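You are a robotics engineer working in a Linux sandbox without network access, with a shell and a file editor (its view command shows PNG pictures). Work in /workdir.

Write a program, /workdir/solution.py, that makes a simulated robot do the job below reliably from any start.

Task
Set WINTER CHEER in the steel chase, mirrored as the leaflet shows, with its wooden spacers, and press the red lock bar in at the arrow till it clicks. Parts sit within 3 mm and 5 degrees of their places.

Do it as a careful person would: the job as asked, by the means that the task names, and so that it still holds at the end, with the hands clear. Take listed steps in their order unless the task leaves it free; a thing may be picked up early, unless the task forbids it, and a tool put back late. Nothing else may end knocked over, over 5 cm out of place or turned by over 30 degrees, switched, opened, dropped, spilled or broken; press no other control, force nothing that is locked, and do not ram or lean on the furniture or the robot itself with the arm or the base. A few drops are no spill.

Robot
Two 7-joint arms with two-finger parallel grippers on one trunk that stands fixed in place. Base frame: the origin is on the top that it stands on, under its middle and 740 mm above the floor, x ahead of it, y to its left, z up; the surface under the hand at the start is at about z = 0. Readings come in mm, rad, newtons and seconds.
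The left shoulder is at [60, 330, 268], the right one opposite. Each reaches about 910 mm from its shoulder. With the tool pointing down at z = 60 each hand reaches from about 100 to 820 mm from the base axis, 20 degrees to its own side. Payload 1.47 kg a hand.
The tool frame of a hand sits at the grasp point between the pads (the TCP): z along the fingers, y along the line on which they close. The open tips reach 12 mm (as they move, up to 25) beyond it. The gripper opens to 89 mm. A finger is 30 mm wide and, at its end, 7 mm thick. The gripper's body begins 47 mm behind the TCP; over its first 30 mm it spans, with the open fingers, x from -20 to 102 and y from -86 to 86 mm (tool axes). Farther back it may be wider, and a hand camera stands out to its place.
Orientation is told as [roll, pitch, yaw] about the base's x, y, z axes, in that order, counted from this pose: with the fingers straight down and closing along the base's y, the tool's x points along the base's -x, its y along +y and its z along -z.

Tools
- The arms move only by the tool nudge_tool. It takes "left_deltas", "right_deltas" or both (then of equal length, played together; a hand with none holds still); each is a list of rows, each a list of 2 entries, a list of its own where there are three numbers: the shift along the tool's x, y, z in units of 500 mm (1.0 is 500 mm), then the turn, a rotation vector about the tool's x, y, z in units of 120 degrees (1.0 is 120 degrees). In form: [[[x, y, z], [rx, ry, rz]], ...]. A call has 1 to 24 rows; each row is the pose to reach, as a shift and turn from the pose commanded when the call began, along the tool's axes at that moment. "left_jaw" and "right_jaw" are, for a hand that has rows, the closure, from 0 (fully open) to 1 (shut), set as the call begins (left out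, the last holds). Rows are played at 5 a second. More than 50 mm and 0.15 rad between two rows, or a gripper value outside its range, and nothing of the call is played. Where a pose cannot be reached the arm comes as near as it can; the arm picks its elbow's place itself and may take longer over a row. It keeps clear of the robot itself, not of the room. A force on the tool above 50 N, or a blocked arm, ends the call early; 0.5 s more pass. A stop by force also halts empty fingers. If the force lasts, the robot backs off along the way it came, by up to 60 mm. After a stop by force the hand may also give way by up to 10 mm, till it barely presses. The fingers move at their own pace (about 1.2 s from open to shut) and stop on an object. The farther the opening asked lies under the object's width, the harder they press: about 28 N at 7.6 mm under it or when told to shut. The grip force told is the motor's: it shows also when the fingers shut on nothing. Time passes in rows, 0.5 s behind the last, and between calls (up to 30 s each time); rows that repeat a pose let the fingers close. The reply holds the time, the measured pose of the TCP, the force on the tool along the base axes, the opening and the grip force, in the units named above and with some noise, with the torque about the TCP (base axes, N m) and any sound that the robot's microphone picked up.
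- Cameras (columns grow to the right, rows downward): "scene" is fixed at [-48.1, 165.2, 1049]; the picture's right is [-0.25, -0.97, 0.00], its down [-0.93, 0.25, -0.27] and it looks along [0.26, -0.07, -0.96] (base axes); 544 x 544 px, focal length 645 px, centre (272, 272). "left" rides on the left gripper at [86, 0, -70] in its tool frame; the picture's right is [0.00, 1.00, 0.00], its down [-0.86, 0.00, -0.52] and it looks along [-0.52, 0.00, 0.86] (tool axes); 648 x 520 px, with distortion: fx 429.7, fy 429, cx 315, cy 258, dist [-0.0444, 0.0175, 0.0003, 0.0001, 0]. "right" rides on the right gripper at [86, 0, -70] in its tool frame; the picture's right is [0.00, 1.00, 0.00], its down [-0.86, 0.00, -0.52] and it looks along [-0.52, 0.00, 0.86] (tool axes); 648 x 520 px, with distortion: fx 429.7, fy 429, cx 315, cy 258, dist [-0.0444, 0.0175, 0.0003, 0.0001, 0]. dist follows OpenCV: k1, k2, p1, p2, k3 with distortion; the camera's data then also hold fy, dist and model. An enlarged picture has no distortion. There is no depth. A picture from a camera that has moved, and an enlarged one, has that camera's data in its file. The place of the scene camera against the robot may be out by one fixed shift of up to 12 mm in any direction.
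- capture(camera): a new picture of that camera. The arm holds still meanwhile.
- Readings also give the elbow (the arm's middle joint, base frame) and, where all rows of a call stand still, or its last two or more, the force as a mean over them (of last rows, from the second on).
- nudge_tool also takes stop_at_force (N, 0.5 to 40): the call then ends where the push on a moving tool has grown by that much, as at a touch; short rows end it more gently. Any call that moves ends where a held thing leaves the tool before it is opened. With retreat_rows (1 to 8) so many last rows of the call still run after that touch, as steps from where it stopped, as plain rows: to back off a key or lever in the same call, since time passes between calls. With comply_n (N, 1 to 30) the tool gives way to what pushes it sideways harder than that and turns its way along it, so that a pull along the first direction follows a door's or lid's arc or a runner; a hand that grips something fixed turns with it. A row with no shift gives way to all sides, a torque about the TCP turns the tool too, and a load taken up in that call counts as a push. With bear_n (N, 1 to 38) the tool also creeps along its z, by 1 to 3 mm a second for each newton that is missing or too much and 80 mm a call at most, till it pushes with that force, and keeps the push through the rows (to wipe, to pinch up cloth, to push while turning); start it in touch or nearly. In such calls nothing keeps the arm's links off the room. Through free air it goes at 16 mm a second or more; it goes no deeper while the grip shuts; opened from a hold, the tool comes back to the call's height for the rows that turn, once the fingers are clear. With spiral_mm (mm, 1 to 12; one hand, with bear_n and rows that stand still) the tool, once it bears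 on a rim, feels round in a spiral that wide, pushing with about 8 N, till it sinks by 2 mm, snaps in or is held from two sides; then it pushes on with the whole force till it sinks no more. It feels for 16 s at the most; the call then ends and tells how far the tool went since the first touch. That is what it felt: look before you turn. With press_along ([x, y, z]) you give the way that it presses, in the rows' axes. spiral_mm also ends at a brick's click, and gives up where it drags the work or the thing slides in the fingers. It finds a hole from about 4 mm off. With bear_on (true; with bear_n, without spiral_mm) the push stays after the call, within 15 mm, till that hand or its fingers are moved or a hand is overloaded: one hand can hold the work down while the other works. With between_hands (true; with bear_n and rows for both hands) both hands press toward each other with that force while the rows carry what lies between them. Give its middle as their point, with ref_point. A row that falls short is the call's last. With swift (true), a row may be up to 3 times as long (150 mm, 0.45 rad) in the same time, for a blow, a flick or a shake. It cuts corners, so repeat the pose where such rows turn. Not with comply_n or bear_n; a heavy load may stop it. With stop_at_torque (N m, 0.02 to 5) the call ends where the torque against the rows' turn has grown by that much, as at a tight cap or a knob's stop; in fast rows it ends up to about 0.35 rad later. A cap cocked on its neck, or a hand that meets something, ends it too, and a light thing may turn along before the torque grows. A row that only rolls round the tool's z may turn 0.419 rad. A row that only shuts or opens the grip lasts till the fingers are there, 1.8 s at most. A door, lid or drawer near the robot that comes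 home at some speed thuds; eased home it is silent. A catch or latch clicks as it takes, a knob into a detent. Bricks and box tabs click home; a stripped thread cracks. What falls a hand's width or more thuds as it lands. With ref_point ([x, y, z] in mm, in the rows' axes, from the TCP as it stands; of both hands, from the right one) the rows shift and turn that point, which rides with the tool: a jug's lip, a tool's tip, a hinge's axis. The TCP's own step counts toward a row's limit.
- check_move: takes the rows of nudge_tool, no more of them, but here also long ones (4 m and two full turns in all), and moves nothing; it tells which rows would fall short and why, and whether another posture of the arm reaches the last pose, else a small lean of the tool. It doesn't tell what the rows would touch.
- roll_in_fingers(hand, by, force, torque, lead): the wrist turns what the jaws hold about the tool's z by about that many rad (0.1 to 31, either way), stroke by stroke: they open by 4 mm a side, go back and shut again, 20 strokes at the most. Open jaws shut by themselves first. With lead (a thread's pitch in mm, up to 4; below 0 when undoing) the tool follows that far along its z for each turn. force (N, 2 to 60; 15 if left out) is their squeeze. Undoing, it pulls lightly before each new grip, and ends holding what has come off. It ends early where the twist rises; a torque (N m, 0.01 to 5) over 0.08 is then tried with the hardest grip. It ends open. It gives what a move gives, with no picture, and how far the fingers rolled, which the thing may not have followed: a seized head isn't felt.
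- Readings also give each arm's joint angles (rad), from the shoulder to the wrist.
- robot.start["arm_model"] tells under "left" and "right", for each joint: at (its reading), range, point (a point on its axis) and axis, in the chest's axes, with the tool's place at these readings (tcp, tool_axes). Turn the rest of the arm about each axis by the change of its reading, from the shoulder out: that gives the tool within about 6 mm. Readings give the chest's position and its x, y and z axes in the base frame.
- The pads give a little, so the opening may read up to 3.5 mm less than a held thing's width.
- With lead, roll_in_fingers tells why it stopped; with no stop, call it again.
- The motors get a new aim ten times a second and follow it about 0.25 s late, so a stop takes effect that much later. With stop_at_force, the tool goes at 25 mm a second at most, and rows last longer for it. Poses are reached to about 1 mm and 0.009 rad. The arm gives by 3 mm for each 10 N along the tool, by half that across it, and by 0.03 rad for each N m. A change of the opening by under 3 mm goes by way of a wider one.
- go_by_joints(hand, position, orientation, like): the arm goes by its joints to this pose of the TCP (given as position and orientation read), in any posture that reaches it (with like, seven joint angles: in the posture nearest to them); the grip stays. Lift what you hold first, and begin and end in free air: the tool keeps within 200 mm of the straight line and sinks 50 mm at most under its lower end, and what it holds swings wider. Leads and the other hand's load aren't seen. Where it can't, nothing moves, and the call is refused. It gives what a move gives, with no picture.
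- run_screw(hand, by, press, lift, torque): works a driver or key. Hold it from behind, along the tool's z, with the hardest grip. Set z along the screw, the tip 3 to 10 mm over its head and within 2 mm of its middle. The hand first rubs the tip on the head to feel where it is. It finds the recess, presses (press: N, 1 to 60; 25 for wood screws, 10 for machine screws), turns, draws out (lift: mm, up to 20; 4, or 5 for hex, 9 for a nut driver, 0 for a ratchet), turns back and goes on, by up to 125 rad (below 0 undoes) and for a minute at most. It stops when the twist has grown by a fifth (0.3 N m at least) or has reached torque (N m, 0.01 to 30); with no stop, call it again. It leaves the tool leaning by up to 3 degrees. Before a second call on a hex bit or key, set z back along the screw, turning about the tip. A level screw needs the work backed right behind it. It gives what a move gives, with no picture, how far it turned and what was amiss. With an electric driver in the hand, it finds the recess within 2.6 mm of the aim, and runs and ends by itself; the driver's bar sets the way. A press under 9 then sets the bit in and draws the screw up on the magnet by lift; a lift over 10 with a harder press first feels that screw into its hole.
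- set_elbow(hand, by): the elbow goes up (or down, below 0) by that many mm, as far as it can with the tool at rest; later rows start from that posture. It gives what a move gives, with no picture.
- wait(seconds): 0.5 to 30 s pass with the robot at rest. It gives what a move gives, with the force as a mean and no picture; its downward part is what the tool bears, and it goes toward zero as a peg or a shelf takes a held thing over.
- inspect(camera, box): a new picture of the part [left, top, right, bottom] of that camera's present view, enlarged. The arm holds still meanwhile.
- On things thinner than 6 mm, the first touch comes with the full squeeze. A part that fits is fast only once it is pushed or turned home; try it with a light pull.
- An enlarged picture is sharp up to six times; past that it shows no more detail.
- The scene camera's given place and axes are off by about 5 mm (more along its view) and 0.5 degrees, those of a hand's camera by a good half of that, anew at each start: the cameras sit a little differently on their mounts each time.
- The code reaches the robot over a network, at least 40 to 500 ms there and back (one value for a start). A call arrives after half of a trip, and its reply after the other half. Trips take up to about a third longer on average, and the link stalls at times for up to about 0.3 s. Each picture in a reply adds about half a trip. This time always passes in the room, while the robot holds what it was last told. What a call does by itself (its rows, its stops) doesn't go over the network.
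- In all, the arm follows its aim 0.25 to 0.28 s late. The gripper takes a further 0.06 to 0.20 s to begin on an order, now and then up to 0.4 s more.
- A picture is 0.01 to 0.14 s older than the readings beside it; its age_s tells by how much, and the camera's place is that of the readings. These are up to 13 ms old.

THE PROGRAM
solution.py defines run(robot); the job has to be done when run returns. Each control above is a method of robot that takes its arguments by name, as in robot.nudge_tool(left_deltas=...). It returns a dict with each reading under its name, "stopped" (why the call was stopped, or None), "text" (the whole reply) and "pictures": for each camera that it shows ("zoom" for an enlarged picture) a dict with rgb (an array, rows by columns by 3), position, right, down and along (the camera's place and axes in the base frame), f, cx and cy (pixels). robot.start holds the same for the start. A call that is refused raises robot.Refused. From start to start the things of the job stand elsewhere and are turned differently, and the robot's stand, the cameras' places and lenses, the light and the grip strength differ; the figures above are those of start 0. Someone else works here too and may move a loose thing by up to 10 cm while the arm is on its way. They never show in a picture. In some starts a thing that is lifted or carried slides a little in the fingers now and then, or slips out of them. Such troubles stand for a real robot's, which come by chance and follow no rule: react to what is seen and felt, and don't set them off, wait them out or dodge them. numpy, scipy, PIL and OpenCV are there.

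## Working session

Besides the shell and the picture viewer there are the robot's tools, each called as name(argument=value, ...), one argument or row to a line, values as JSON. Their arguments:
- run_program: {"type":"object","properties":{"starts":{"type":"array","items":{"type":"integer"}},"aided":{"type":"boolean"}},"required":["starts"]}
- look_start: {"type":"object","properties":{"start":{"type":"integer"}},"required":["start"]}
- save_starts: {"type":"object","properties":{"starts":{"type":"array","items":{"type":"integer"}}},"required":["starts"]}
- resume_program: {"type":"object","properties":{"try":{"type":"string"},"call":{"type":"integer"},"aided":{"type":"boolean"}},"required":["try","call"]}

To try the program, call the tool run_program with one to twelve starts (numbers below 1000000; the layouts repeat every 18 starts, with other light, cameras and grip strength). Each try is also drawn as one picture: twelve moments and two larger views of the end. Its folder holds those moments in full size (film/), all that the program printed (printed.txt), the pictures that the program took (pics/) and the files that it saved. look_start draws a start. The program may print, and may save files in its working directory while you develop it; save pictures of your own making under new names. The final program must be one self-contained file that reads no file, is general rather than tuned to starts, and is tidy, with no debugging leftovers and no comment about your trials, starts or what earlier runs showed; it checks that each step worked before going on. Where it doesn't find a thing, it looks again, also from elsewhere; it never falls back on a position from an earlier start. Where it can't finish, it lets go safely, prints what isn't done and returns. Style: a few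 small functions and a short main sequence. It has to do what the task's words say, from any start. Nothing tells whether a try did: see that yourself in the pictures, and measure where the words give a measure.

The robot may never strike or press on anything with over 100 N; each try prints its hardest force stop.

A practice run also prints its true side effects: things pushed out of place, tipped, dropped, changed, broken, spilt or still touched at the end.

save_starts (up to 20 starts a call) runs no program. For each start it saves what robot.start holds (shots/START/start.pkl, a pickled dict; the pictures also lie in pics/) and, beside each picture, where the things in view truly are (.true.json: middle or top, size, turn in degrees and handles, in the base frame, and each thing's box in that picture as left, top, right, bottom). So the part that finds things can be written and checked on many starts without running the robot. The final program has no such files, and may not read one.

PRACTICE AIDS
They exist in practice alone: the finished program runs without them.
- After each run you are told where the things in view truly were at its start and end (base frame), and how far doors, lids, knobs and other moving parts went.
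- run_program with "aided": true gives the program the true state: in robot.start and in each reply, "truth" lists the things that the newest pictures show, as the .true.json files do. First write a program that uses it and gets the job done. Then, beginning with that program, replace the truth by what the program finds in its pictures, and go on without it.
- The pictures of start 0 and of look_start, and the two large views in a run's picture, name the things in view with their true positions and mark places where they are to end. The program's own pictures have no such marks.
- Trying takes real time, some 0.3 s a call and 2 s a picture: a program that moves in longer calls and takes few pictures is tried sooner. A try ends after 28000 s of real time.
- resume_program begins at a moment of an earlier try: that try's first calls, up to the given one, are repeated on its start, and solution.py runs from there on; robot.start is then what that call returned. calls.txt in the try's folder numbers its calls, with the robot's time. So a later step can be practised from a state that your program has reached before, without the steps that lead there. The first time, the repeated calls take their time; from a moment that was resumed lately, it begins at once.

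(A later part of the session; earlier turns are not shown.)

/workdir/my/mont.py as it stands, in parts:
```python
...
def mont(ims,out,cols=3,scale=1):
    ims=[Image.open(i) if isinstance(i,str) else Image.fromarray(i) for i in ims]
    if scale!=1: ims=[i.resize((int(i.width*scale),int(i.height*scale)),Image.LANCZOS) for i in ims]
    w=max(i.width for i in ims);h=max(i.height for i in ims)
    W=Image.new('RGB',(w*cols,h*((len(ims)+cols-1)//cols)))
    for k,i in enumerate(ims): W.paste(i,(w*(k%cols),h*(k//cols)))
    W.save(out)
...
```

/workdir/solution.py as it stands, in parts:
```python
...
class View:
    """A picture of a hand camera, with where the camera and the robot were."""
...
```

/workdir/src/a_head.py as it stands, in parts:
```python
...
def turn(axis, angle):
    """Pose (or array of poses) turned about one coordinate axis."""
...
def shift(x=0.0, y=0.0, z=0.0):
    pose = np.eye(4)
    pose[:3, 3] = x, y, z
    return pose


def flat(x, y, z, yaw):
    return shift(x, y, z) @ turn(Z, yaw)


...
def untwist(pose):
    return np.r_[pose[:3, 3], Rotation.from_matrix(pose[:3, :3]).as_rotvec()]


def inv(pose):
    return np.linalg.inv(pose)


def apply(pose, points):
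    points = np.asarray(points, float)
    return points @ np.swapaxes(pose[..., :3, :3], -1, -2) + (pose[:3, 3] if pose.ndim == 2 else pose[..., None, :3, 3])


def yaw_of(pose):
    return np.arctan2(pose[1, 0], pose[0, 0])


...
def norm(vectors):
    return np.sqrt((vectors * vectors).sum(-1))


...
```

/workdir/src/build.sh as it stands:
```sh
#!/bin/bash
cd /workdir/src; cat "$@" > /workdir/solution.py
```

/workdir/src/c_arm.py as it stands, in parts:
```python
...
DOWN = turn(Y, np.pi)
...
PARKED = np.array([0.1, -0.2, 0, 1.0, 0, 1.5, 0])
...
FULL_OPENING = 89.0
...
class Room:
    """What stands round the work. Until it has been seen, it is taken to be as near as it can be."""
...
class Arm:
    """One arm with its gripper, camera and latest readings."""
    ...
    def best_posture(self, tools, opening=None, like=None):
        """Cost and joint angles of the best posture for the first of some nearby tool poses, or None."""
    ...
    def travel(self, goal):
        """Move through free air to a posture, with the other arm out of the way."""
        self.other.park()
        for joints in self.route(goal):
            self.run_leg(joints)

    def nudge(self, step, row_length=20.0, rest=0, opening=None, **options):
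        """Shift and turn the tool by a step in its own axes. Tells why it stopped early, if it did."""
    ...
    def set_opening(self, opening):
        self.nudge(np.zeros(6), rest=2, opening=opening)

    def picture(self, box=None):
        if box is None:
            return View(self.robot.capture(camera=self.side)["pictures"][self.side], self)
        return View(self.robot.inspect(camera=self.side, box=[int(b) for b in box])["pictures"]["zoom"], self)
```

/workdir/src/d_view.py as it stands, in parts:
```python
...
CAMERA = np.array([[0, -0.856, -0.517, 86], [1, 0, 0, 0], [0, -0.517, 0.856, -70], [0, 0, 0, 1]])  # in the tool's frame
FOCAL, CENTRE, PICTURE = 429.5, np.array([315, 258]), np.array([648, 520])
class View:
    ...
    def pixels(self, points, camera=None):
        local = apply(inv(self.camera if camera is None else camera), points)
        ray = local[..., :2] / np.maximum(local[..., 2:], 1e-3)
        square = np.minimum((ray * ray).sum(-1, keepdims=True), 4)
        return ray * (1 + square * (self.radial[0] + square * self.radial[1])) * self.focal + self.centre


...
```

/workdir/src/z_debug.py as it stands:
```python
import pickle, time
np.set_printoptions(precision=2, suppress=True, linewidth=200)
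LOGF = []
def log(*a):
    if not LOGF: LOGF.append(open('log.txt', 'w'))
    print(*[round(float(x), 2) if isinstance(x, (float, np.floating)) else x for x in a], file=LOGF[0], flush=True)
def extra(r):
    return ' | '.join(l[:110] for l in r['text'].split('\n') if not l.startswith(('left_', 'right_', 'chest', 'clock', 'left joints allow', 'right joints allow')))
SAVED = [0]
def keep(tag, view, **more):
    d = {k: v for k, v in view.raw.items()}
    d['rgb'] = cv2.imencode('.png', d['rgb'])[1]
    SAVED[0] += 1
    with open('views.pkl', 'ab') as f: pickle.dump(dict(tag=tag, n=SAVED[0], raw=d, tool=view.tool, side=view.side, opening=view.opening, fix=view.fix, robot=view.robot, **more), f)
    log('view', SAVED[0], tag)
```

run_program(
  starts=[0,3,4,9,10,12,14,15],
)

```text
start 0: the program ran to its end; ended at 45 s after 22 calls; force stops 0; side effects: none; picture: runs/006_start0/film.png
truly, at the start (base frame, mm): steel chase middle [321.0, 1.0, 8.0], turned -89.0 degrees; letter w block middle [443.0, -65.0, 12.0], turned 94.0 degrees; letter i block middle [86.0, 188.0, 10.0], turned 178.0 degrees; letter n block middle [79.0, -113.0, 10.0], turned -92.0 degrees; letter t block middle [193.0, -28.0, 10.0], turned 134.0 degrees; letter e block middle [104.0, 48.0, 10.0], turned 87.0 degrees; letter r block middle [364.0, -199.0, 12.0], turned 58.0 degrees; spacing block middle [201.0, 149.0, 8.0], turned 85.0 degrees; letter c block middle [428.0, -214.0, 12.0], turned -97.0 degrees; letter h block middle [193.0, 210.0, 10.0], turned 82.0 degrees; letter e block middle [449.0, 381.0, 12.0], turned 70.0 degrees; letter e block middle [312.0, -317.0, 10.0], turned 76.0 degrees; letter r block middle [469.0, 237.0, 12.0], turned -2.0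 degrees; spacing block middle [183.0, -142.0, 7.0], turned 77.0 degrees; spacing bar middle [329.0, 143.0, 8.0], turned -179.0 degrees; lock bar middle [378.0, 269.0, 10.0], turned -21.0 degrees
truly, at the end (base frame, mm): steel chase middle [321.0, 1.0, 8.0], turned -89.0 degrees; letter w block middle [443.0, -65.0, 12.0], turned 94.0 degrees; letter i block middle [86.0, 188.0, 10.0], turned 178.0 degrees; letter n block middle [79.0, -113.0, 10.0], turned -92.0 degrees; letter t block middle [193.0, -28.0, 10.0], turned 134.0 degrees; letter e block middle [104.0, 48.0, 10.0], turned 87.0 degrees; letter r block middle [364.0, -199.0, 12.0], turned 58.0 degrees; spacing block middle [201.0, 149.0, 8.0], turned 85.0 degrees; letter c block middle [428.0, -214.0, 12.0], turned -97.0 degrees; letter h block middle [193.0, 210.0, 10.0], turned 82.0 degrees; letter e block middle [449.0, 381.0, 12.0], turned 70.0 degrees; letter e block middle [312.0, -317.0, 10.0], turned 76.0 degrees; letter r block middle [469.0, 237.0, 12.0], turned -2.0 degrees; spacing block middle [183.0, -142.0, 7.0], turned 77.0 degrees; spacing bar middle [329.0, 143.0, 8.0], turned -179.0 degrees; lock bar middle [378.0, 269.0, 10.0], turned -21.0 degrees
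the left arm cannot go there: it found no way there; nothing moved

start 3: the program ran to its end; ended at 51 s after 21 calls; force stops 0; side effects: none; picture: runs/006_start3/film.png
truly, at the start (base frame, mm): steel chase middle [262.0, 40.0, 8.0], turned -90.0 degrees; letter w block middle [525.0, -276.0, 10.0], turned 71.0 degrees; letter i block middle [201.0, -108.0, 12.0], turned 107.0 degrees; letter n block middle [324.0, -310.0, 11.0], turned -16.0 degrees; letter t block middle [109.0, -36.0, 10.0], turned -172.0 degrees; letter e block middle [340.0, 206.0, 12.0], turned -171.0 degrees; letter r block middle [182.0, -235.0, 12.0], turned -85.0 degrees; spacing block middle [198.0, 197.0, 9.0], turned 60.0 degrees; letter c block middle [278.0, -240.0, 12.0], turned 4.0 degrees; letter h block middle [417.0, 124.0, 12.0], turned 29.0 degrees; letter e block middle [481.0, 309.0, 10.0], turned -109.0 degrees; letter e block middle [385.0, -258.0, 12.0], turned 155.0 degrees; letter r block middle [66.0, 119.0, 10.0], turned -76.0 degrees; spacing block middle [414.0, 51.0, 9.0], turned 144.0 degrees; spacing bar middle [365.0, 44.0, 8.0], turned -88.0 degrees; lock bar middle [347.0, 353.0, 10.0], turned 97.0 degrees
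truly, at the end (base frame, mm): steel chase middle [262.0, 40.0, 8.0], turned -90.0 degrees; letter w block middle [525.0, -276.0, 10.0], turned 71.0 degrees; letter i block middle [201.0, -108.0, 12.0], turned 107.0 degrees; letter n block middle [324.0, -310.0, 11.0], turned -16.0 degrees; letter t block middle [109.0, -36.0, 10.0], turned -172.0 degrees; letter e block middle [340.0, 206.0, 12.0], turned -171.0 degrees; letter r block middle [182.0, -235.0, 12.0], turned -85.0 degrees; spacing block middle [198.0, 197.0, 9.0], turned 60.0 degrees; letter c block middle [278.0, -240.0, 12.0], turned 4.0 degrees; letter h block middle [417.0, 124.0, 12.0], turned 29.0 degrees; letter e block middle [481.0, 309.0, 10.0], turned -109.0 degrees; letter e block middle [385.0, -258.0, 12.0], turned 155.0 degrees; letter r block middle [66.0, 119.0, 10.0], turned -76.0 degrees; spacing block middle [414.0, 51.0, 9.0], turned 144.0 degrees; spacing bar middle [365.0, 44.0, 8.0], turned -88.0 degrees; lock bar middle [347.0, 353.0, 10.0], turned 97.0 degrees
the left arm cannot go there: it found no way there; nothing moved

start 4: the program ran to its end; ended at 45 s after 21 calls; force stops 0; side effects: none; picture: runs/006_start4/film.png
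truly, at the start (base frame, mm): steel chase middle [312.0, -10.0, 8.0], turned -90.0 degrees; letter w block middle [175.0, -66.0, 10.0], turned 74.0 degrees; letter i block middle [442.0, -106.0, 12.0], turned 16.0 degrees; letter n block middle [82.0, -61.0, 10.0], turned -152.0 degrees; letter t block middle [125.0, -152.0, 10.0], turned 80.0 degrees; letter e block middle [152.0, 8.0, 10.0], turned 149.0 degrees; letter r block middle [318.0, -307.0, 12.0], turned 111.0 degrees; spacing block middle [478.0, 183.0, 9.0], turned -21.0 degrees; letter c block middle [341.0, -407.0, 10.0], turned 83.0 degrees; letter h block middle [213.0, 129.0, 11.0], turned 85.0 degrees; letter e block middle [132.0, 62.0, 10.0], turned 90.0 degrees; letter e block middle [359.0, -158.0, 12.0], turned 79.0 degrees; letter r block middle [491.0, -13.0, 12.0], turned 4.0 degrees; spacing block middle [560.0, -345.0, 7.0], turned -85.0 degrees; spacing bar middle [427.0, 104.0, 8.0], turned -92.0 degrees; lock bar middle [378.0, 248.0, 10.0], turned -54.0 degrees
truly, at the end (base frame, mm): steel chase middle [312.0, -10.0, 8.0], turned -90.0 degrees; letter w block middle [175.0, -66.0, 10.0], turned 74.0 degrees; letter i block middle [442.0, -106.0, 12.0], turned 16.0 degrees; letter n block middle [82.0, -61.0, 10.0], turned -152.0 degrees; letter t block middle [125.0, -152.0, 10.0], turned 80.0 degrees; letter e block middle [152.0, 8.0, 10.0], turned 149.0 degrees; letter r block middle [318.0, -307.0, 12.0], turned 111.0 degrees; spacing block middle [478.0, 183.0, 9.0], turned -21.0 degrees; letter c block middle [341.0, -407.0, 10.0], turned 83.0 degrees; letter h block middle [213.0, 129.0, 11.0], turned 85.0 degrees; letter e block middle [132.0, 62.0, 10.0], turned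 90.0 degrees; letter e block middle [359.0, -158.0, 12.0], turned 79.0 degrees; letter r block middle [491.0, -13.0, 12.0], turned 4.0 degrees; spacing block middle [560.0, -345.0, 7.0], turned -85.0 degrees; spacing bar middle [427.0, 104.0, 8.0], turned -92.0 degrees; lock bar middle [378.0, 248.0, 10.0], turned -54.0 degrees
the left arm cannot go there: it found no way there; nothing moved

start 9: the program ran to its end; ended at 40 s after 21 calls; force stops 0; side effects: none; picture: runs/006_start9/film.png
truly, at the start (base frame, mm): steel chase middle [321.0, -23.0, 8.0], turned -91.0 degrees; letter w block middle [429.0, -249.0, 12.0], turned 80.0 degrees; letter i block middle [488.0, 30.0, 12.0], turned 56.0 degrees; letter n block middle [194.0, -341.0, 10.0], turned -174.0 degrees; letter t block middle [169.0, -139.0, 10.0], turned 76.0 degrees; letter e block middle [323.0, 157.0, 12.0], turned -88.0 degrees; letter r block middle [264.0, -370.0, 10.0], turned 99.0 degrees; spacing block middle [179.0, 165.0, 7.0], turned 105.0 degrees; letter c block middle [527.0, -288.0, 10.0], turned 45.0 degrees; letter h block middle [434.0, 129.0, 12.0], turned -68.0 degrees; letter e block middle [533.0, 256.0, 10.0], turned -37.0 degrees; letter e block middle [310.0, -288.0, 12.0], turned -97.0 degrees; letter r block middle [405.0, 218.0, 12.0], turned -99.0 degrees; spacing block middle [251.0, -172.0, 9.0], turned 94.0 degrees; spacing bar middle [426.0, 4.0, 8.0], turned -94.0 degrees; lock bar middle [392.0, 304.0, 10.0], turned -100.0 degrees
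truly, at the end (base frame, mm): steel chase middle [321.0, -23.0, 8.0], turned -91.0 degrees; letter w block middle [429.0, -249.0, 12.0], turned 80.0 degrees; letter i block middle [488.0, 30.0, 12.0], turned 56.0 degrees; letter n block middle [194.0, -341.0, 10.0], turned -174.0 degrees; letter t block middle [169.0, -139.0, 10.0], turned 76.0 degrees; letter e block middle [323.0, 157.0, 12.0], turned -88.0 degrees; letter r block middle [264.0, -370.0, 10.0], turned 99.0 degrees; spacing block middle [179.0, 165.0, 7.0], turned 105.0 degrees; letter c block middle [527.0, -288.0, 10.0], turned 45.0 degrees; letter h block middle [434.0, 129.0, 12.0], turned -68.0 degrees; letter e block middle [533.0, 256.0, 10.0], turned -37.0 degrees; letter e block middle [310.0, -288.0, 12.0], turned -97.0 degrees; letter r block middle [405.0, 218.0, 12.0], turned -99.0 degrees; spacing block middle [251.0, -172.0, 9.0], turned 94.0 degrees; spacing bar middle [426.0, 4.0, 8.0], turned -94.0 degrees; lock bar middle [392.0, 304.0, 10.0], turned -100.0 degrees
the left arm cannot go there: it found no way there; nothing moved

start 10: the program ran to its end; ended at 42 s after 21 calls; force stops 0; side effects: none; picture: runs/006_start10/film.png
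truly, at the start (base frame, mm): steel chase middle [216.0, 30.0, 8.0], turned -91.0 degrees; letter w block middle [51.0, -118.0, 10.0], turned 179.0 degrees; letter i block middle [241.0, 267.0, 12.0], turned 128.0 degrees; letter n block middle [257.0, -136.0, 12.0], turned 122.0 degrees; letter t block middle [382.0, 41.0, 12.0], turned 95.0 degrees; letter e block middle [80.0, 237.0, 10.0], turned -51.0 degrees; letter r block middle [222.0, -318.0, 10.0], turned 49.0 degrees; spacing block middle [353.0, 216.0, 9.0], turned 168.0 degrees; letter c block middle [202.0, 190.0, 12.0], turned 116.0 degrees; letter h block middle [440.0, 287.0, 10.0], turned -60.0 degrees; letter e block middle [14.0, 199.0, 10.0], turned 151.0 degrees; letter e block middle [106.0, -218.0, 11.0], turned -170.0 degrees; letter r block middle [100.0, 30.0, 11.0], turned -29.0 degrees; spacing block middle [333.0, -194.0, 9.0], turned -94.0 degrees; spacing bar middle [324.0, 94.0, 8.0], turned -93.0 degrees; lock bar middle [246.0, 368.0, 10.0], turned -95.0 degrees
truly, at the end (base frame, mm): steel chase middle [216.0, 30.0, 8.0], turned -91.0 degrees; letter w block middle [51.0, -118.0, 10.0], turned 179.0 degrees; letter i block middle [241.0, 267.0, 12.0], turned 128.0 degrees; letter n block middle [257.0, -136.0, 12.0], turned 122.0 degrees; letter t block middle [382.0, 41.0, 12.0], turned 95.0 degrees; letter e block middle [80.0, 237.0, 10.0], turned -51.0 degrees; letter r block middle [222.0, -318.0, 10.0], turned 49.0 degrees; spacing block middle [353.0, 216.0, 9.0], turned 168.0 degrees; letter c block middle [202.0, 190.0, 12.0], turned 116.0 degrees; letter h block middle [440.0, 287.0, 10.0], turned -60.0 degrees; letter e block middle [14.0, 199.0, 10.0],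 turned 151.0 degrees; letter e block middle [106.0, -218.0, 11.0], turned -170.0 degrees; letter r block middle [100.0, 30.0, 11.0], turned -29.0 degrees; spacing block middle [333.0, -194.0, 9.0], turned -94.0 degrees; spacing bar middle [324.0, 94.0, 8.0], turned -93.0 degrees; lock bar middle [246.0, 368.0, 10.0], turned -95.0 degrees
the left arm cannot go there: it found no way there; nothing moved

start 12: the program ran to its end; ended at 40 s after 21 calls; force stops 0; side effects: none; picture: runs/006_start12/film.png
truly, at the start (base frame, mm): steel chase middle [303.0, -84.0, 8.0], turned -92.0 degrees; letter w block middle [334.0, -337.0, 12.0], turned -99.0 degrees; letter i block middle [370.0, 159.0, 12.0], turned -37.0 degrees; letter n block middle [84.0, -89.0, 10.0], turned 42.0 degrees; letter t block middle [340.0, -259.0, 12.0], turned 40.0 degrees; letter e block middle [191.0, -215.0, 10.0], turned 37.0 degrees; letter r block middle [528.0, -443.0, 10.0], turned -122.0 degrees; spacing block middle [417.0, -33.0, 9.0], turned -59.0 degrees; letter c block middle [508.0, -374.0, 11.0], turned 70.0 degrees; letter h block middle [484.0, 46.0, 12.0], turned 50.0 degrees; letter e block middle [433.0, 120.0, 12.0], turned 17.0 degrees; letter e block middle [268.0, -454.0, 11.0], turned -22.0 degrees; letter r block middle [93.0, 74.0, 10.0], turned 67.0 degrees; spacing block middle [184.0, -284.0, 7.0], turned 97.0 degrees; spacing bar middle [489.0, -178.0, 8.0], turned -82.0 degrees; lock bar middle [387.0, 57.0, 10.0], turned 94.0 degrees
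truly, at the end (base frame, mm): steel chase middle [303.0, -84.0, 8.0], turned -92.0 degrees; letter w block middle [334.0, -337.0, 12.0], turned -99.0 degrees; letter i block middle [370.0, 159.0, 12.0], turned -37.0 degrees; letter n block middle [84.0, -89.0, 10.0], turned 42.0 degrees; letter t block middle [340.0, -259.0, 12.0], turned 40.0 degrees; letter e block middle [191.0, -215.0, 10.0], turned 37.0 degrees; letter r block middle [528.0, -443.0, 10.0], turned -122.0 degrees; spacing block middle [417.0, -33.0, 9.0], turned -59.0 degrees; letter c block middle [508.0, -374.0, 11.0], turned 70.0 degrees; letter h block middle [484.0, 46.0, 12.0], turned 50.0 degrees; letter e block middle [433.0, 120.0, 12.0], turned 17.0 degrees; letter e block middle [268.0, -454.0, 11.0], turned -22.0 degrees; letter r block middle [93.0, 74.0, 10.0], turned 67.0 degrees; spacing block middle [184.0, -284.0, 7.0], turned 97.0 degrees; spacing bar middle [489.0, -178.0, 8.0], turned -82.0 degrees; lock bar middle [387.0, 57.0, 10.0], turned 94.0 degrees
the left arm cannot go there: it found no way there; nothing moved

start 14: the program ran to its end; ended at 42 s after 21 calls; force stops 0; side effects: none; picture: runs/006_start14/film.png
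truly, at the start (base frame, mm): steel chase middle [223.0, -163.0, 7.0], turned -1.0 degrees; letter i block middle [297.0, -43.0, 12.0], turned 36.0 degrees; letter n block middle [224.0, -25.0, 12.0], turned -153.0 degrees; letter t block middle [372.0, -432.0, 12.0], turned 138.0 degrees; letter e block middle [429.0, 50.0, 12.0], turned -49.0 degrees; letter r block middle [231.0, -454.0, 12.0], turned 49.0 degrees; spacing block middle [365.0, -257.0, 9.0], turned -60.0 degrees; letter c block middle [454.0, -437.0, 11.0], turned 102.0 degrees; letter h block middle [101.0, -56.0, 10.0], turned -103.0 degrees; letter e block middle [183.0, 56.0, 12.0], turned 79.0 degrees; letter e block middle [427.0, -266.0, 12.0], turned -41.0 degrees; letter r block middle [111.0, 29.0, 10.0], turned 12.0 degrees; spacing bar middle [377.0, -95.0, 8.0], turned 102.0 degrees; lock bar middle [382.0, 124.0, 10.0], turned -88.0 degrees; leaflet middle [576.0, -156.0, 131.0], turned -88.0 degrees; letter f block middle [378.0, -316.0, 12.0], turned -89.0 degrees
truly, at the end (base frame, mm): steel chase middle [223.0, -163.0, 7.0], turned -1.0 degrees; letter w block middle [210.0, -549.0, 10.0], turned -98.0 degrees; letter i block middle [297.0, -43.0, 12.0], turned 36.0 degrees; letter n block middle [224.0, -25.0, 12.0], turned -153.0 degrees; letter t block middle [372.0, -432.0, 12.0], turned 138.0 degrees; letter e block middle [429.0, 50.0, 12.0], turned -49.0 degrees; letter r block middle [231.0, -454.0, 12.0], turned 49.0 degrees; spacing block middle [365.0, -257.0, 9.0], turned -60.0 degrees; letter c block middle [454.0, -437.0, 11.0], turned 102.0 degrees; letter h block middle [101.0, -56.0, 10.0], turned -103.0 degrees; letter e block middle [183.0, 56.0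, 12.0], turned 79.0 degrees; letter e block middle [427.0, -266.0, 12.0], turned -41.0 degrees; letter r block middle [111.0, 29.0, 10.0], turned 12.0 degrees; spacing bar middle [377.0, -95.0, 8.0], turned 102.0 degrees; lock bar middle [382.0, 124.0, 10.0], turned -88.0 degrees; letter u block middle [222.0, 119.0, 12.0], turned -93.0 degrees
the left arm cannot go there: it found no way there; nothing moved

start 15: the program ran to its end; ended at 52 s after 22 calls; force stops 0; side effects: none; picture: runs/006_start15/film.png
truly, at the start (base frame, mm): steel chase middle [210.0, -71.0, 7.0], turned 147.0 degrees; letter w block middle [485.0, -265.0, 12.0], turned 145.0 degrees; letter i block middle [517.0, 267.0, 10.0], turned -46.0 degrees; letter n block middle [411.0, 120.0, 12.0], turned 104.0 degrees; letter t block middle [487.0, 142.0, 12.0], turned 11.0 degrees; letter e block middle [396.0, 192.0, 12.0], turned -64.0 degrees; letter r block middle [247.0, -292.0, 12.0], turned 112.0 degrees; spacing block middle [466.0, 318.0, 9.0], turned -82.0 degrees; letter c block middle [232.0, 92.0, 12.0], turned 176.0 degrees; letter h block middle [482.0, -18.0, 12.0], turned -59.0 degrees; letter e block middle [358.0, 124.0, 12.0], turned -7.0 degrees; letter e block middle [211.0, -223.0, 11.0], turned 143.0 degrees; letter r block middle [201.0, 293.0, 11.0], turned 117.0 degrees; spacing block middle [339.0, -292.0, 9.0], turned -16.0 degrees; spacing bar middle [387.0, -56.0, 8.0], turned -114.0 degrees; lock bar middle [389.0, 276.0, 10.0], turned -90.0 degrees
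truly, at the end (base frame, mm): steel chase middle [210.0, -71.0, 7.0], turned 147.0 degrees; letter w block middle [485.0, -265.0, 12.0], turned 145.0 degrees; letter i block middle [517.0, 267.0, 10.0], turned -46.0 degrees; letter n block middle [411.0, 120.0, 12.0], turned 104.0 degrees; letter t block middle [487.0, 142.0, 12.0], turned 11.0 degrees; letter e block middle [396.0, 192.0, 12.0], turned -64.0 degrees; letter r block middle [247.0, -292.0, 12.0], turned 112.0 degrees; spacing block middle [466.0, 318.0, 9.0], turned -82.0 degrees; letter c block middle [232.0, 92.0, 12.0], turned 176.0 degrees; letter h block middle [482.0, -18.0, 12.0], turned -59.0 degrees; letter e block middle [358.0, 124.0, 12.0], turned -7.0 degrees; letter e block middle [211.0, -223.0, 11.0], turned 143.0 degrees; letter r block middle [201.0, 293.0, 11.0], turned 117.0 degrees; spacing block middle [339.0, -292.0, 9.0], turned -16.0 degrees; spacing bar middle [387.0, -56.0, 8.0], turned -114.0 degrees; lock bar middle [389.0, 276.0, 10.0], turned -90.0 degrees
the left arm cannot go there: it found no way there; nothing moved
```

```bash
cd /workdir/my; grep -v "^view\|^travel" ../runs/006_start0/log.txt; cat > views.py <<'E'
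import sys,pickle,cv2,numpy as np,types
sys.path.insert(0,'/workdir')
import solution as S
def load(run,tag=None,only=None):
    out=[]
    with open(f'/workdir/runs/{run}/views.pkl','rb') as f:
        while True:
            try: d=pickle.load(f)
            except EOFError: break
            if tag and not d['tag'].startswith(tag): continue
            if only and d['n'] not in only: continue
            d['raw']['rgb']=cv2.imdecode(d['raw']['rgb'],1)
            n=len(d['robot'])//2
            arm=types.SimpleNamespace(side=d['side'],camera_fix=d['fix'],tool=d['tool'],opening=d['opening'],spheres=lambda:d['robot'][:n],other=types.SimpleNamespace(spheres=lambda:d['robot'][n:]))
            v=S.View(d['raw'],arm); v.d=d; out.append(v)
    return out
E
python3 -c "
from views import *; from mont import mont
V=load('006_start0')[:6]+[load('006_start%d'%s)[i] for s,i in ((9,0),(9,3),(12,0),(12,3),(10,1),(14,3))]
mont([v.rgb[:400] for v in V],'a.png',3,.9)"
```

```text
64 1.68 805 738
look left [410.   0. 400.] 249.69
leg right 4.9 [ 0.1 -0.2  0.   1.   0.   1.5  0. ] off 0.03
leg left 7.7 [ 0.84 -0.61 -0.11  2.23 -0.34  1.32 -0.72] off 0.0
leg left 10.5 [ 0.41 -0.34  0.49  2.2  -0.14  1.02  0.96] off 0.01
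look left [130.   0. 400.] 233.2
leg left 15.3 [ 0.75 -0.3   0.22  2.11  0.35  1.53 -2.24] off 0.03
look left [410. 300. 400.] 153.44
leg left 18.1 [ 0.04 -0.4  -0.28  2.22  0.24  1.39 -1.84] off 0.02
look right [ 270. -330.  400.] 135.17
leg left 22.1 [ 0.1 -0.2  0.   1.   0.   1.5  0. ] off 0.01
leg right 25.0 [-0.02 -0.89  0.41  2.48 -0.03  1.59  1.8 ] off 0.02
look right [410.   0. 400.] 49.49
leg right 29.7 [ 0.08 -0.29  0.39  2.16  0.47  1.13 -1.28] off 0.02
look right [ 410. -170.  400.] 26.01
leg right 31.4 [-0.18 -0.44  0.21  2.27  0.45  1.33 -1.68] off 0.02
look right [ 410. -330.  400.] 20.5
leg right 36.7 [-0.1  -0.38  0.4   2.18 -0.2   1.41  1.88] off 0.01
look left [130. 170. 400.] 20.3
leg right 40.0 [ 0.1 -0.2  0.   1.   0.   1.5  0. ] off 0.02
look left [130. 170. 400.] 20.0
leg left 42.5 [ 0.25 -0.49  0.33  1.65  0.11  1.64  1.22] off 0.02
leg left 44.8 [ 0.42 -0.77  0.65  2.3   0.21  1.78  2.44] off 0.02
```

View /workdir/my/a.png

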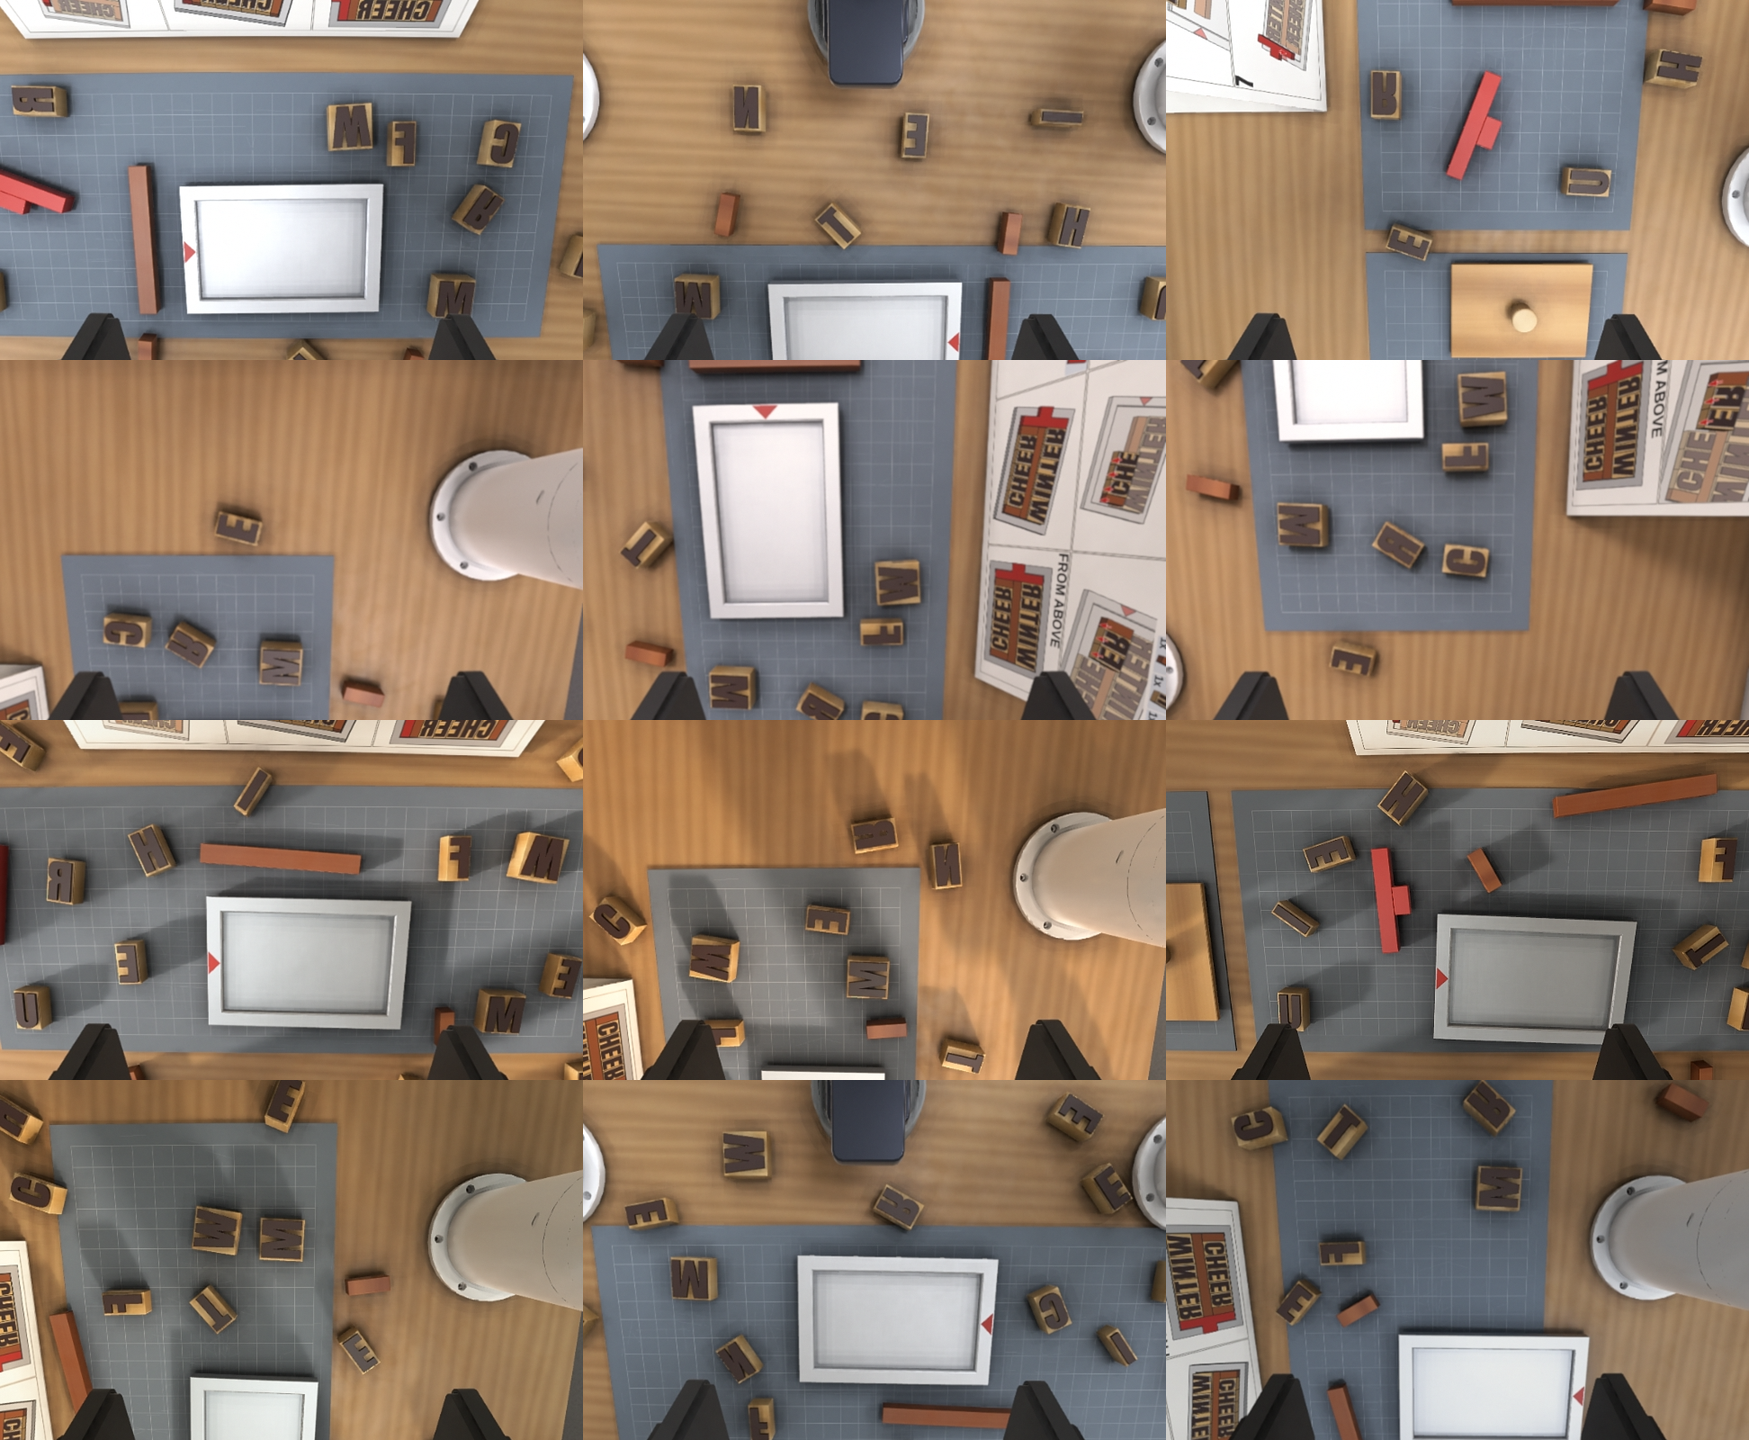

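```bash
cd /workdir/src; cat > x_shapes.py <<'E'
def aim(arms, p, dist, leans, yaws, ray=(0, 0, 1)):
    best = None
    for arm, lean, yaw in itertools.product(arms, leans, yaws):
        cam = turn(Z, yaw) @ turn(Y, lean) @ DOWN @ CAMERA
        cam[:3, 3] = np.array(p) - dist * cam[:3, :3] @ ray / np.linalg.norm(ray)
        f = arm.best_posture([cam @ inv(CAMERA)], FULL_OPENING, like=arm.joints * .5 + PARKED * .5)
        if f and (best is None or f[0] < best[0]): best = f[0], arm, f[1]
    if best is None: print('no view', p, yaws); return
    best[1].travel(best[2]); best[1].nudge(np.zeros(6), rest=1)
    return best[1]
def zoom(arm, p, half, tag):
    l = apply(inv(arm.tool @ CAMERA), p); u = l[:2] / l[2] * FOCAL + CENTRE; h = max(half / l[2] * FOCAL, 44)
    keep(tag, arm.picture([u[0] - h * 1.24, u[1] - h, u[0] + h * 1.24, u[1] + h]), p=p)
def run(robot):
    room = Room(wall=shift(y=-485), leaflet=shift(480, 48), leaflet_half=215, mat=shift(310, 46))
    L, R = arms = Arm(robot, 'left', room), Arm(robot, 'right', room)
    L.other, R.other = R, L
    Y8 = np.arange(8) * np.pi / 4
    for arm, items in ((R, dict(W=(525, -276), F=(388, -112), M=(228, -170), C=(278, -240), R=(182, -235), I=(201, -108), N=(324, -310), T=(109, -36))),
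                       (L, dict(H=(417, 124), E=(340, 206), U=(222, 320), spacer=(414, 51), lock=(347, 353), bar=(365, 44), chase=(262, 40)))):
        for k, p in items.items():
            p = np.r_[p, 20]
            half = dict(lock=62, bar=85, chase=110).get(k, 33)
            for d in (230, 400) if half > 33 or k == 'H' else (300,):
                try:
                    if aim([arm], p, d, [0.543], Y8): zoom(arm, p, half, 'top ' + k)
                except Trouble as e: print(k, e)
        p = np.array([262, 133, 16.]) if arm is L else np.array([278, -240, 23.])
        for yaw, lean, d in ((-.5, 0, 160), (-1.5, 0, 160), (-1.5, .4, 250), (-2.5, 0, 160), (3, -.25, 200), (2, 0, 160), (2, 0, 300), (1.2, .3, 170)):
            try:
                if aim([arm], p, d, [lean], [yaw]): zoom(arm, p, 45, 'cal'); keep('calwide', arm.picture())
            except Trouble as e: print(yaw, e)
        keep('fingers', arm.picture([70, 130, 560, 520]))
        arm.set_opening(50); keep('fingers', arm.picture([170, 240, 460, 470])); arm.set_opening(89)
E
./build.sh a_head.py c_arm.py d_view.py x_shapes.py z_debug.py
```

```text
(no output)
```

run_program(
  starts=[3],
)

```text
start 3: the program ran to its end; ended at 181 s after 133 calls; force stops 0; side effects: none; picture: runs/007_start3/film.png
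truly, at the start (base frame, mm): steel chase middle [262.0, 40.0, 8.0], turned -90.0 degrees; letter w block middle [525.0, -276.0, 10.0], turned 71.0 degrees; letter i block middle [201.0, -108.0, 12.0], turned 107.0 degrees; letter n block middle [324.0, -310.0, 11.0], turned -16.0 degrees; letter t block middle [109.0, -36.0, 10.0], turned -172.0 degrees; letter e block middle [340.0, 206.0, 12.0], turned -171.0 degrees; letter r block middle [182.0, -235.0, 12.0], turned -85.0 degrees; spacing block middle [198.0, 197.0, 9.0], turned 60.0 degrees; letter c block middle [278.0, -240.0, 12.0], turned 4.0 degrees; letter h block middle [417.0, 124.0, 12.0], turned 29.0 degrees; letter e block middle [481.0, 309.0, 10.0], turned -109.0 degrees; letter e block middle [385.0, -258.0, 12.0], turned 155.0 degrees; letter r block middle [66.0, 119.0, 10.0], turned -76.0 degrees; spacing block middle [414.0, 51.0, 9.0], turned 144.0 degrees; spacing bar middle [365.0, 44.0, 8.0], turned -88.0 degrees; lock bar middle [347.0, 353.0, 10.0], turned 97.0 degrees
truly, at the end (base frame, mm): steel chase middle [262.0, 40.0, 8.0], turned -90.0 degrees; letter w block middle [525.0, -276.0, 10.0], turned 71.0 degrees; letter i block middle [201.0, -108.0, 12.0], turned 107.0 degrees; letter n block middle [324.0, -310.0, 11.0], turned -16.0 degrees; letter t block middle [109.0, -36.0, 10.0], turned -172.0 degrees; letter e block middle [340.0, 206.0, 12.0], turned -171.0 degrees; letter r block middle [182.0, -235.0, 12.0], turned -85.0 degrees; spacing block middle [198.0, 197.0, 9.0], turned 60.0 degrees; letter c block middle [278.0, -240.0, 12.0], turned 4.0 degrees; letter h block middle [417.0, 124.0, 12.0], turned 29.0 degrees; letter e block middle [481.0, 309.0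, 10.0], turned -109.0 degrees; letter e block middle [385.0, -258.0, 12.0], turned 155.0 degrees; letter r block middle [66.0, 119.0, 10.0], turned -76.0 degrees; spacing block middle [414.0, 51.0, 9.0], turned 144.0 degrees; spacing bar middle [365.0, 44.0, 8.0], turned -88.0 degrees; letter u block middle [222.0, 319.0, 12.0], turned -93.0 degrees
```

```bash
cd /workdir/my; python3 -c "
from views import *; from mont import mont
V=load('007_start3')
T=[v for v in V if v.d['tag'].startswith('top')]
print([(v.d['n'],v.d['tag'][4:],round(v.focal[0]/(v.told[2,3]-23),1)) for v in T])
mont([v.rgb for v in T]+[v.rgb for v in V if v.d['tag']=='fingers'][:2]+[v.rgb for v in V if v.d['tag']=='cal'][::4],'a.png',5,.52)
for v in V[8:20]: print(v.side,S.untwist(S.inv(S.CAMERA)@S.inv(v.tool)@v.told)*[1,1,1,1000,1000,1000])"
```

```text
[(1, 'W', np.float64(7.9)), (2, 'F', np.float64(7.9)), (3, 'M', np.float64(8.0)), (4, 'C', np.float64(7.9)), (5, 'R', np.float64(8.0)), (6, 'I', np.float64(7.9)), (7, 'N', np.float64(7.9)), (8, 'T', np.float64(8.0)), (27, 'H', np.float64(8.0)), (28, 'H', np.float64(6.4)), (29, 'E', np.float64(7.9)), (30, 'U', np.float64(8.0)), (31, 'spacer', np.float64(7.9)), (32, 'lock', np.float64(4.2)), (33, 'lock', np.float64(4.2)), (34, 'bar', np.float64(3.0)), (35, 'bar', np.float64(3.1)), (36, 'chase', np.float64(2.3)), (37, 'chase', np.float64(2.3))]
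right [ 0.63  1.18 -0.55  0.32 -0.7   0.78]
right [ 0.63  1.18 -0.55  0.32 -0.7   0.78]
right [ 1.34  0.26 -0.31 -1.64 -0.01  0.37]
right [ 1.34  0.26 -0.31 -1.6  -0.01  0.37]
right [ 1.32  0.13 -0.87 -0.47  0.49 -1.37]
right [ 1.32  0.13 -0.87 -0.46  0.45 -1.42]
right [ 0.78 -0.51 -1.01  0.78  0.92  1.16]
right [ 0.78 -0.51 -1.01  0.78  0.92  1.16]
right [-0.24 -0.74 -1.25  0.09  0.58  0.  ]
right [-0.24 -0.74 -1.25  0.09  0.62  0.04]
right [-0.98 -0.48 -1.14 -0.35  0.41 -0.69]
right [-0.98 -0.48 -1.14 -0.35  0.41 -0.69]
```

View /workdir/my/a.png

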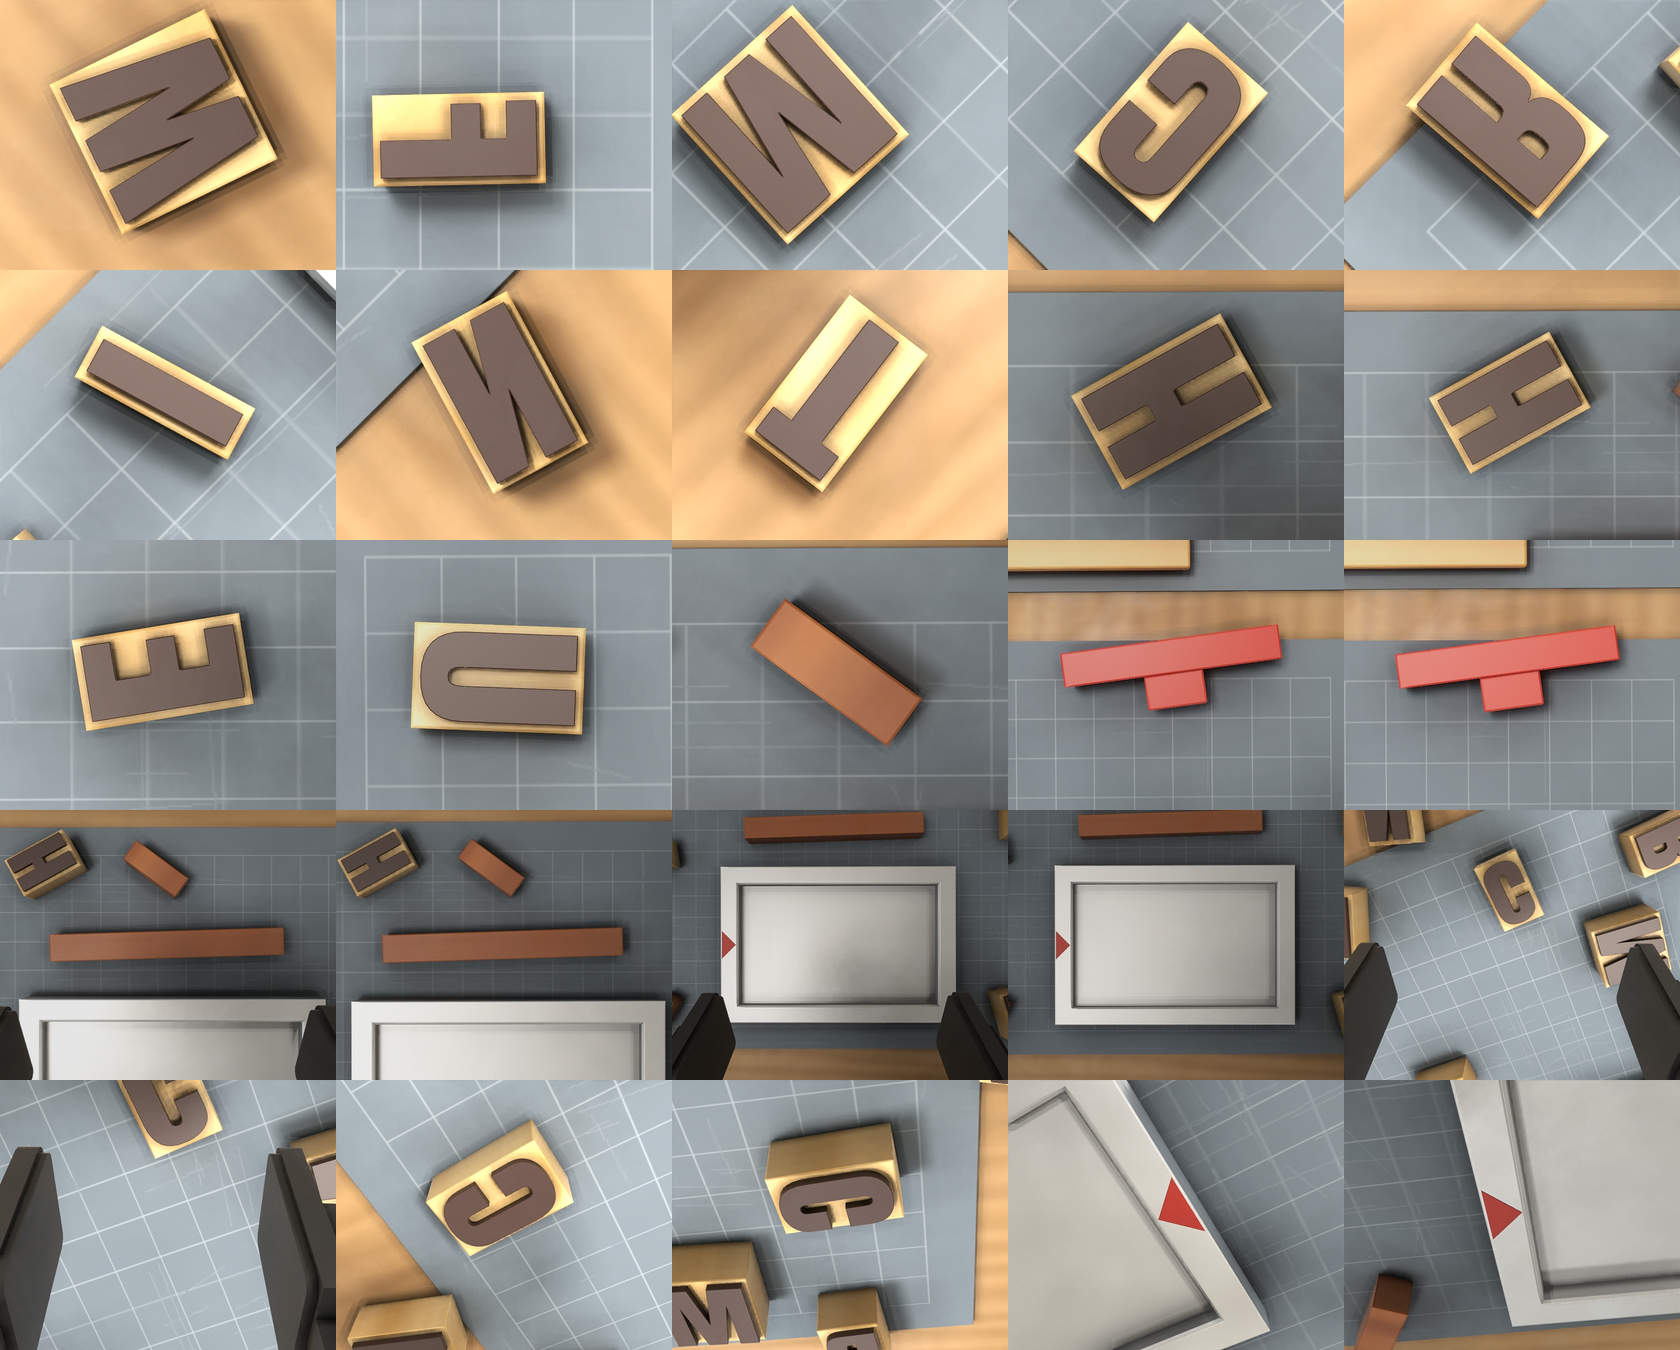

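```bash
cd /workdir/my; cat > t5.py <<'E'
from views import *; from mont import mont
from scipy import ndimage
V=load('007_start3')
for v in V[::4]: print(v.side,((v.told@S.inv(S.CAMERA))[:3,3]-v.tool[:3,3]),v.tool[:3,3],end='\n')
YAW=dict(W=71,F=-90,M=-90,C=4,R=-85,I=107,N=-16,T=-172,H=29,E=-171,U=-93)
def rect(v,pose,hx,hy,s):
    x=(np.arange(int(2*hx*s))+.5)/s-hx;y=hy-(np.arange(int(2*hy*s))+.5)/s
    Xg,Yg=np.meshgrid(x,y);u=v.pixels(S.apply(pose,np.stack([Xg,Yg,Xg*0],-1))).astype(np.float32)
    return cv2.remap(v.rgb,u[...,0],u[...,1],cv2.INTER_CUBIC)
ims=[];G={}
for v in V:
    k=v.d['tag'][4:]
    if k not in YAW or k in G: continue
    z=dict(W=21,T=21,N=21.8).get(k,23)
    pose=S.flat(*v.d['p'][:2],z,np.radians(YAW[k]))
    for it in range(4):
        im=rect(v,pose,32,32,10).astype(float)
        f=cv2.GaussianBlur((im[...,1]-im[...,2])/(im[...,1]+im[...,2]),(0,0),.8); r=(im[...,0]-im[...,1])/(im[...,0]+im[...,1])
        m=(f<.11)&(cv2.GaussianBlur(r,(0,0),1)>.03)
        m=ndimage.binary_opening(m,iterations=3);l,n=ndimage.label(m);m=l==np.bincount(l[m]).argmax()
        c=max(cv2.findContours(m.astype(np.uint8),0,1)[0],key=len)[:,0].astype(float)
        d=np.roll(c,-15,0)-np.roll(c,15,0);a=(np.arctan2(-d[:,1],d[:,0])+np.pi/4)%(np.pi/2)-np.pi/4
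        da=a[abs(a)<.06].mean()
        mid=(c.min(0)+c.max(0)+1)/2
        if it<3: pose=pose@S.flat(mid[0]/10-32,32-mid[1]/10,0,da)
    print(k,pose[:3,3],np.degrees(S.yaw_of(pose)).round(1),(np.ptp(c,axis=0)+1)/10)
    G[k]=(v.d['n'],pose)
    im=rect(v,pose,23,23,9);o=im.copy()
    for g in range(-20,21,2):
        p=int(round((g+23)*9-.5));col=(0,255,0) if g%10 else (0,0,255)
        o[:,p]=col;o[p]=col
    ims.append(cv2.addWeighted(im,.8,o,.2,0))
pickle.dump(G,open('G.pkl','wb'))
mont(ims,'a.png',4)
E
python3 t5.py
```

```text
right [ 1.61 -0.15  0.9 ] [ 498.4 -302.4  215.6]
right [1.14 0.04 1.06] [ 208.4 -261.4  215.4]
right [0.87 0.13 1.06] [ 281.1 -241.5   90.2]
right [1.42 0.05 0.91] [ 279.4 -256.5  172.2]
right [ 1.42 -0.02  0.34] [ 319.6 -245.6  116.8]
right [ 1.27 -0.84  0.88] [ 307.  -302.3  209.4]
right [ 1.2  -0.5   0.74] [ 285.4 -221.1   95.9]
left [-1.54  1.54  0.42] [302.9 206.2 215.5]
left [-1.56  1.87  0.29] [347.1 315.5 315.8]
left [-1.43  1.5   0.4 ] [224.3  40.2 315.9]
left [-1.96  1.9   0.48] [262.1 129.4  83. ]
left [-1.56  1.76  0.42] [259.4 131.   82.4]
left [-1.99  1.52  0.25] [261.  135.6  83.2]
left [-1.97  1.23  0.39] [269.5 152.   89.4]
W [ 527.91 -272.77   21.  ] 71.1 [36.3 38.3]
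F [ 377.65 -112.95   23.  ] -88.9 [18.4 38.2]
M [ 218.55 -177.35   23.  ] -92.8 [35.8 38.3]
C [ 275.96 -238.79   23.  ] 3.6 [22.2 38.3]
R [ 179.67 -233.6    23.  ] -85.5 [22.5 38.2]
I [ 199.05 -106.4    23.  ] 106.6 [ 8.8 38.2]
N [ 327.36 -306.8    21.8 ] -16.3 [22.5 38.4]
T [107.21 -34.74  21.  ] -172.6 [19.8 38.3]
H [416.61 126.87  23.  ] 29.0 [22.  37.6]
E [339.63 209.28  23.  ] -170.9 [18.4 37.6]
U [218.6  321.03  23.  ] -92.3 [21.6 37.6]/workdir/my/t5.py:18: RuntimeWarning: invalid value encountered in divide
  f=cv2.GaussianBlur((im[...,1]-im[...,2])/(im[...,1]+im[...,2]),(0,0),.8); r=(im[...,0]-im[...,1])/(im[...,0]+im[...,1])
```

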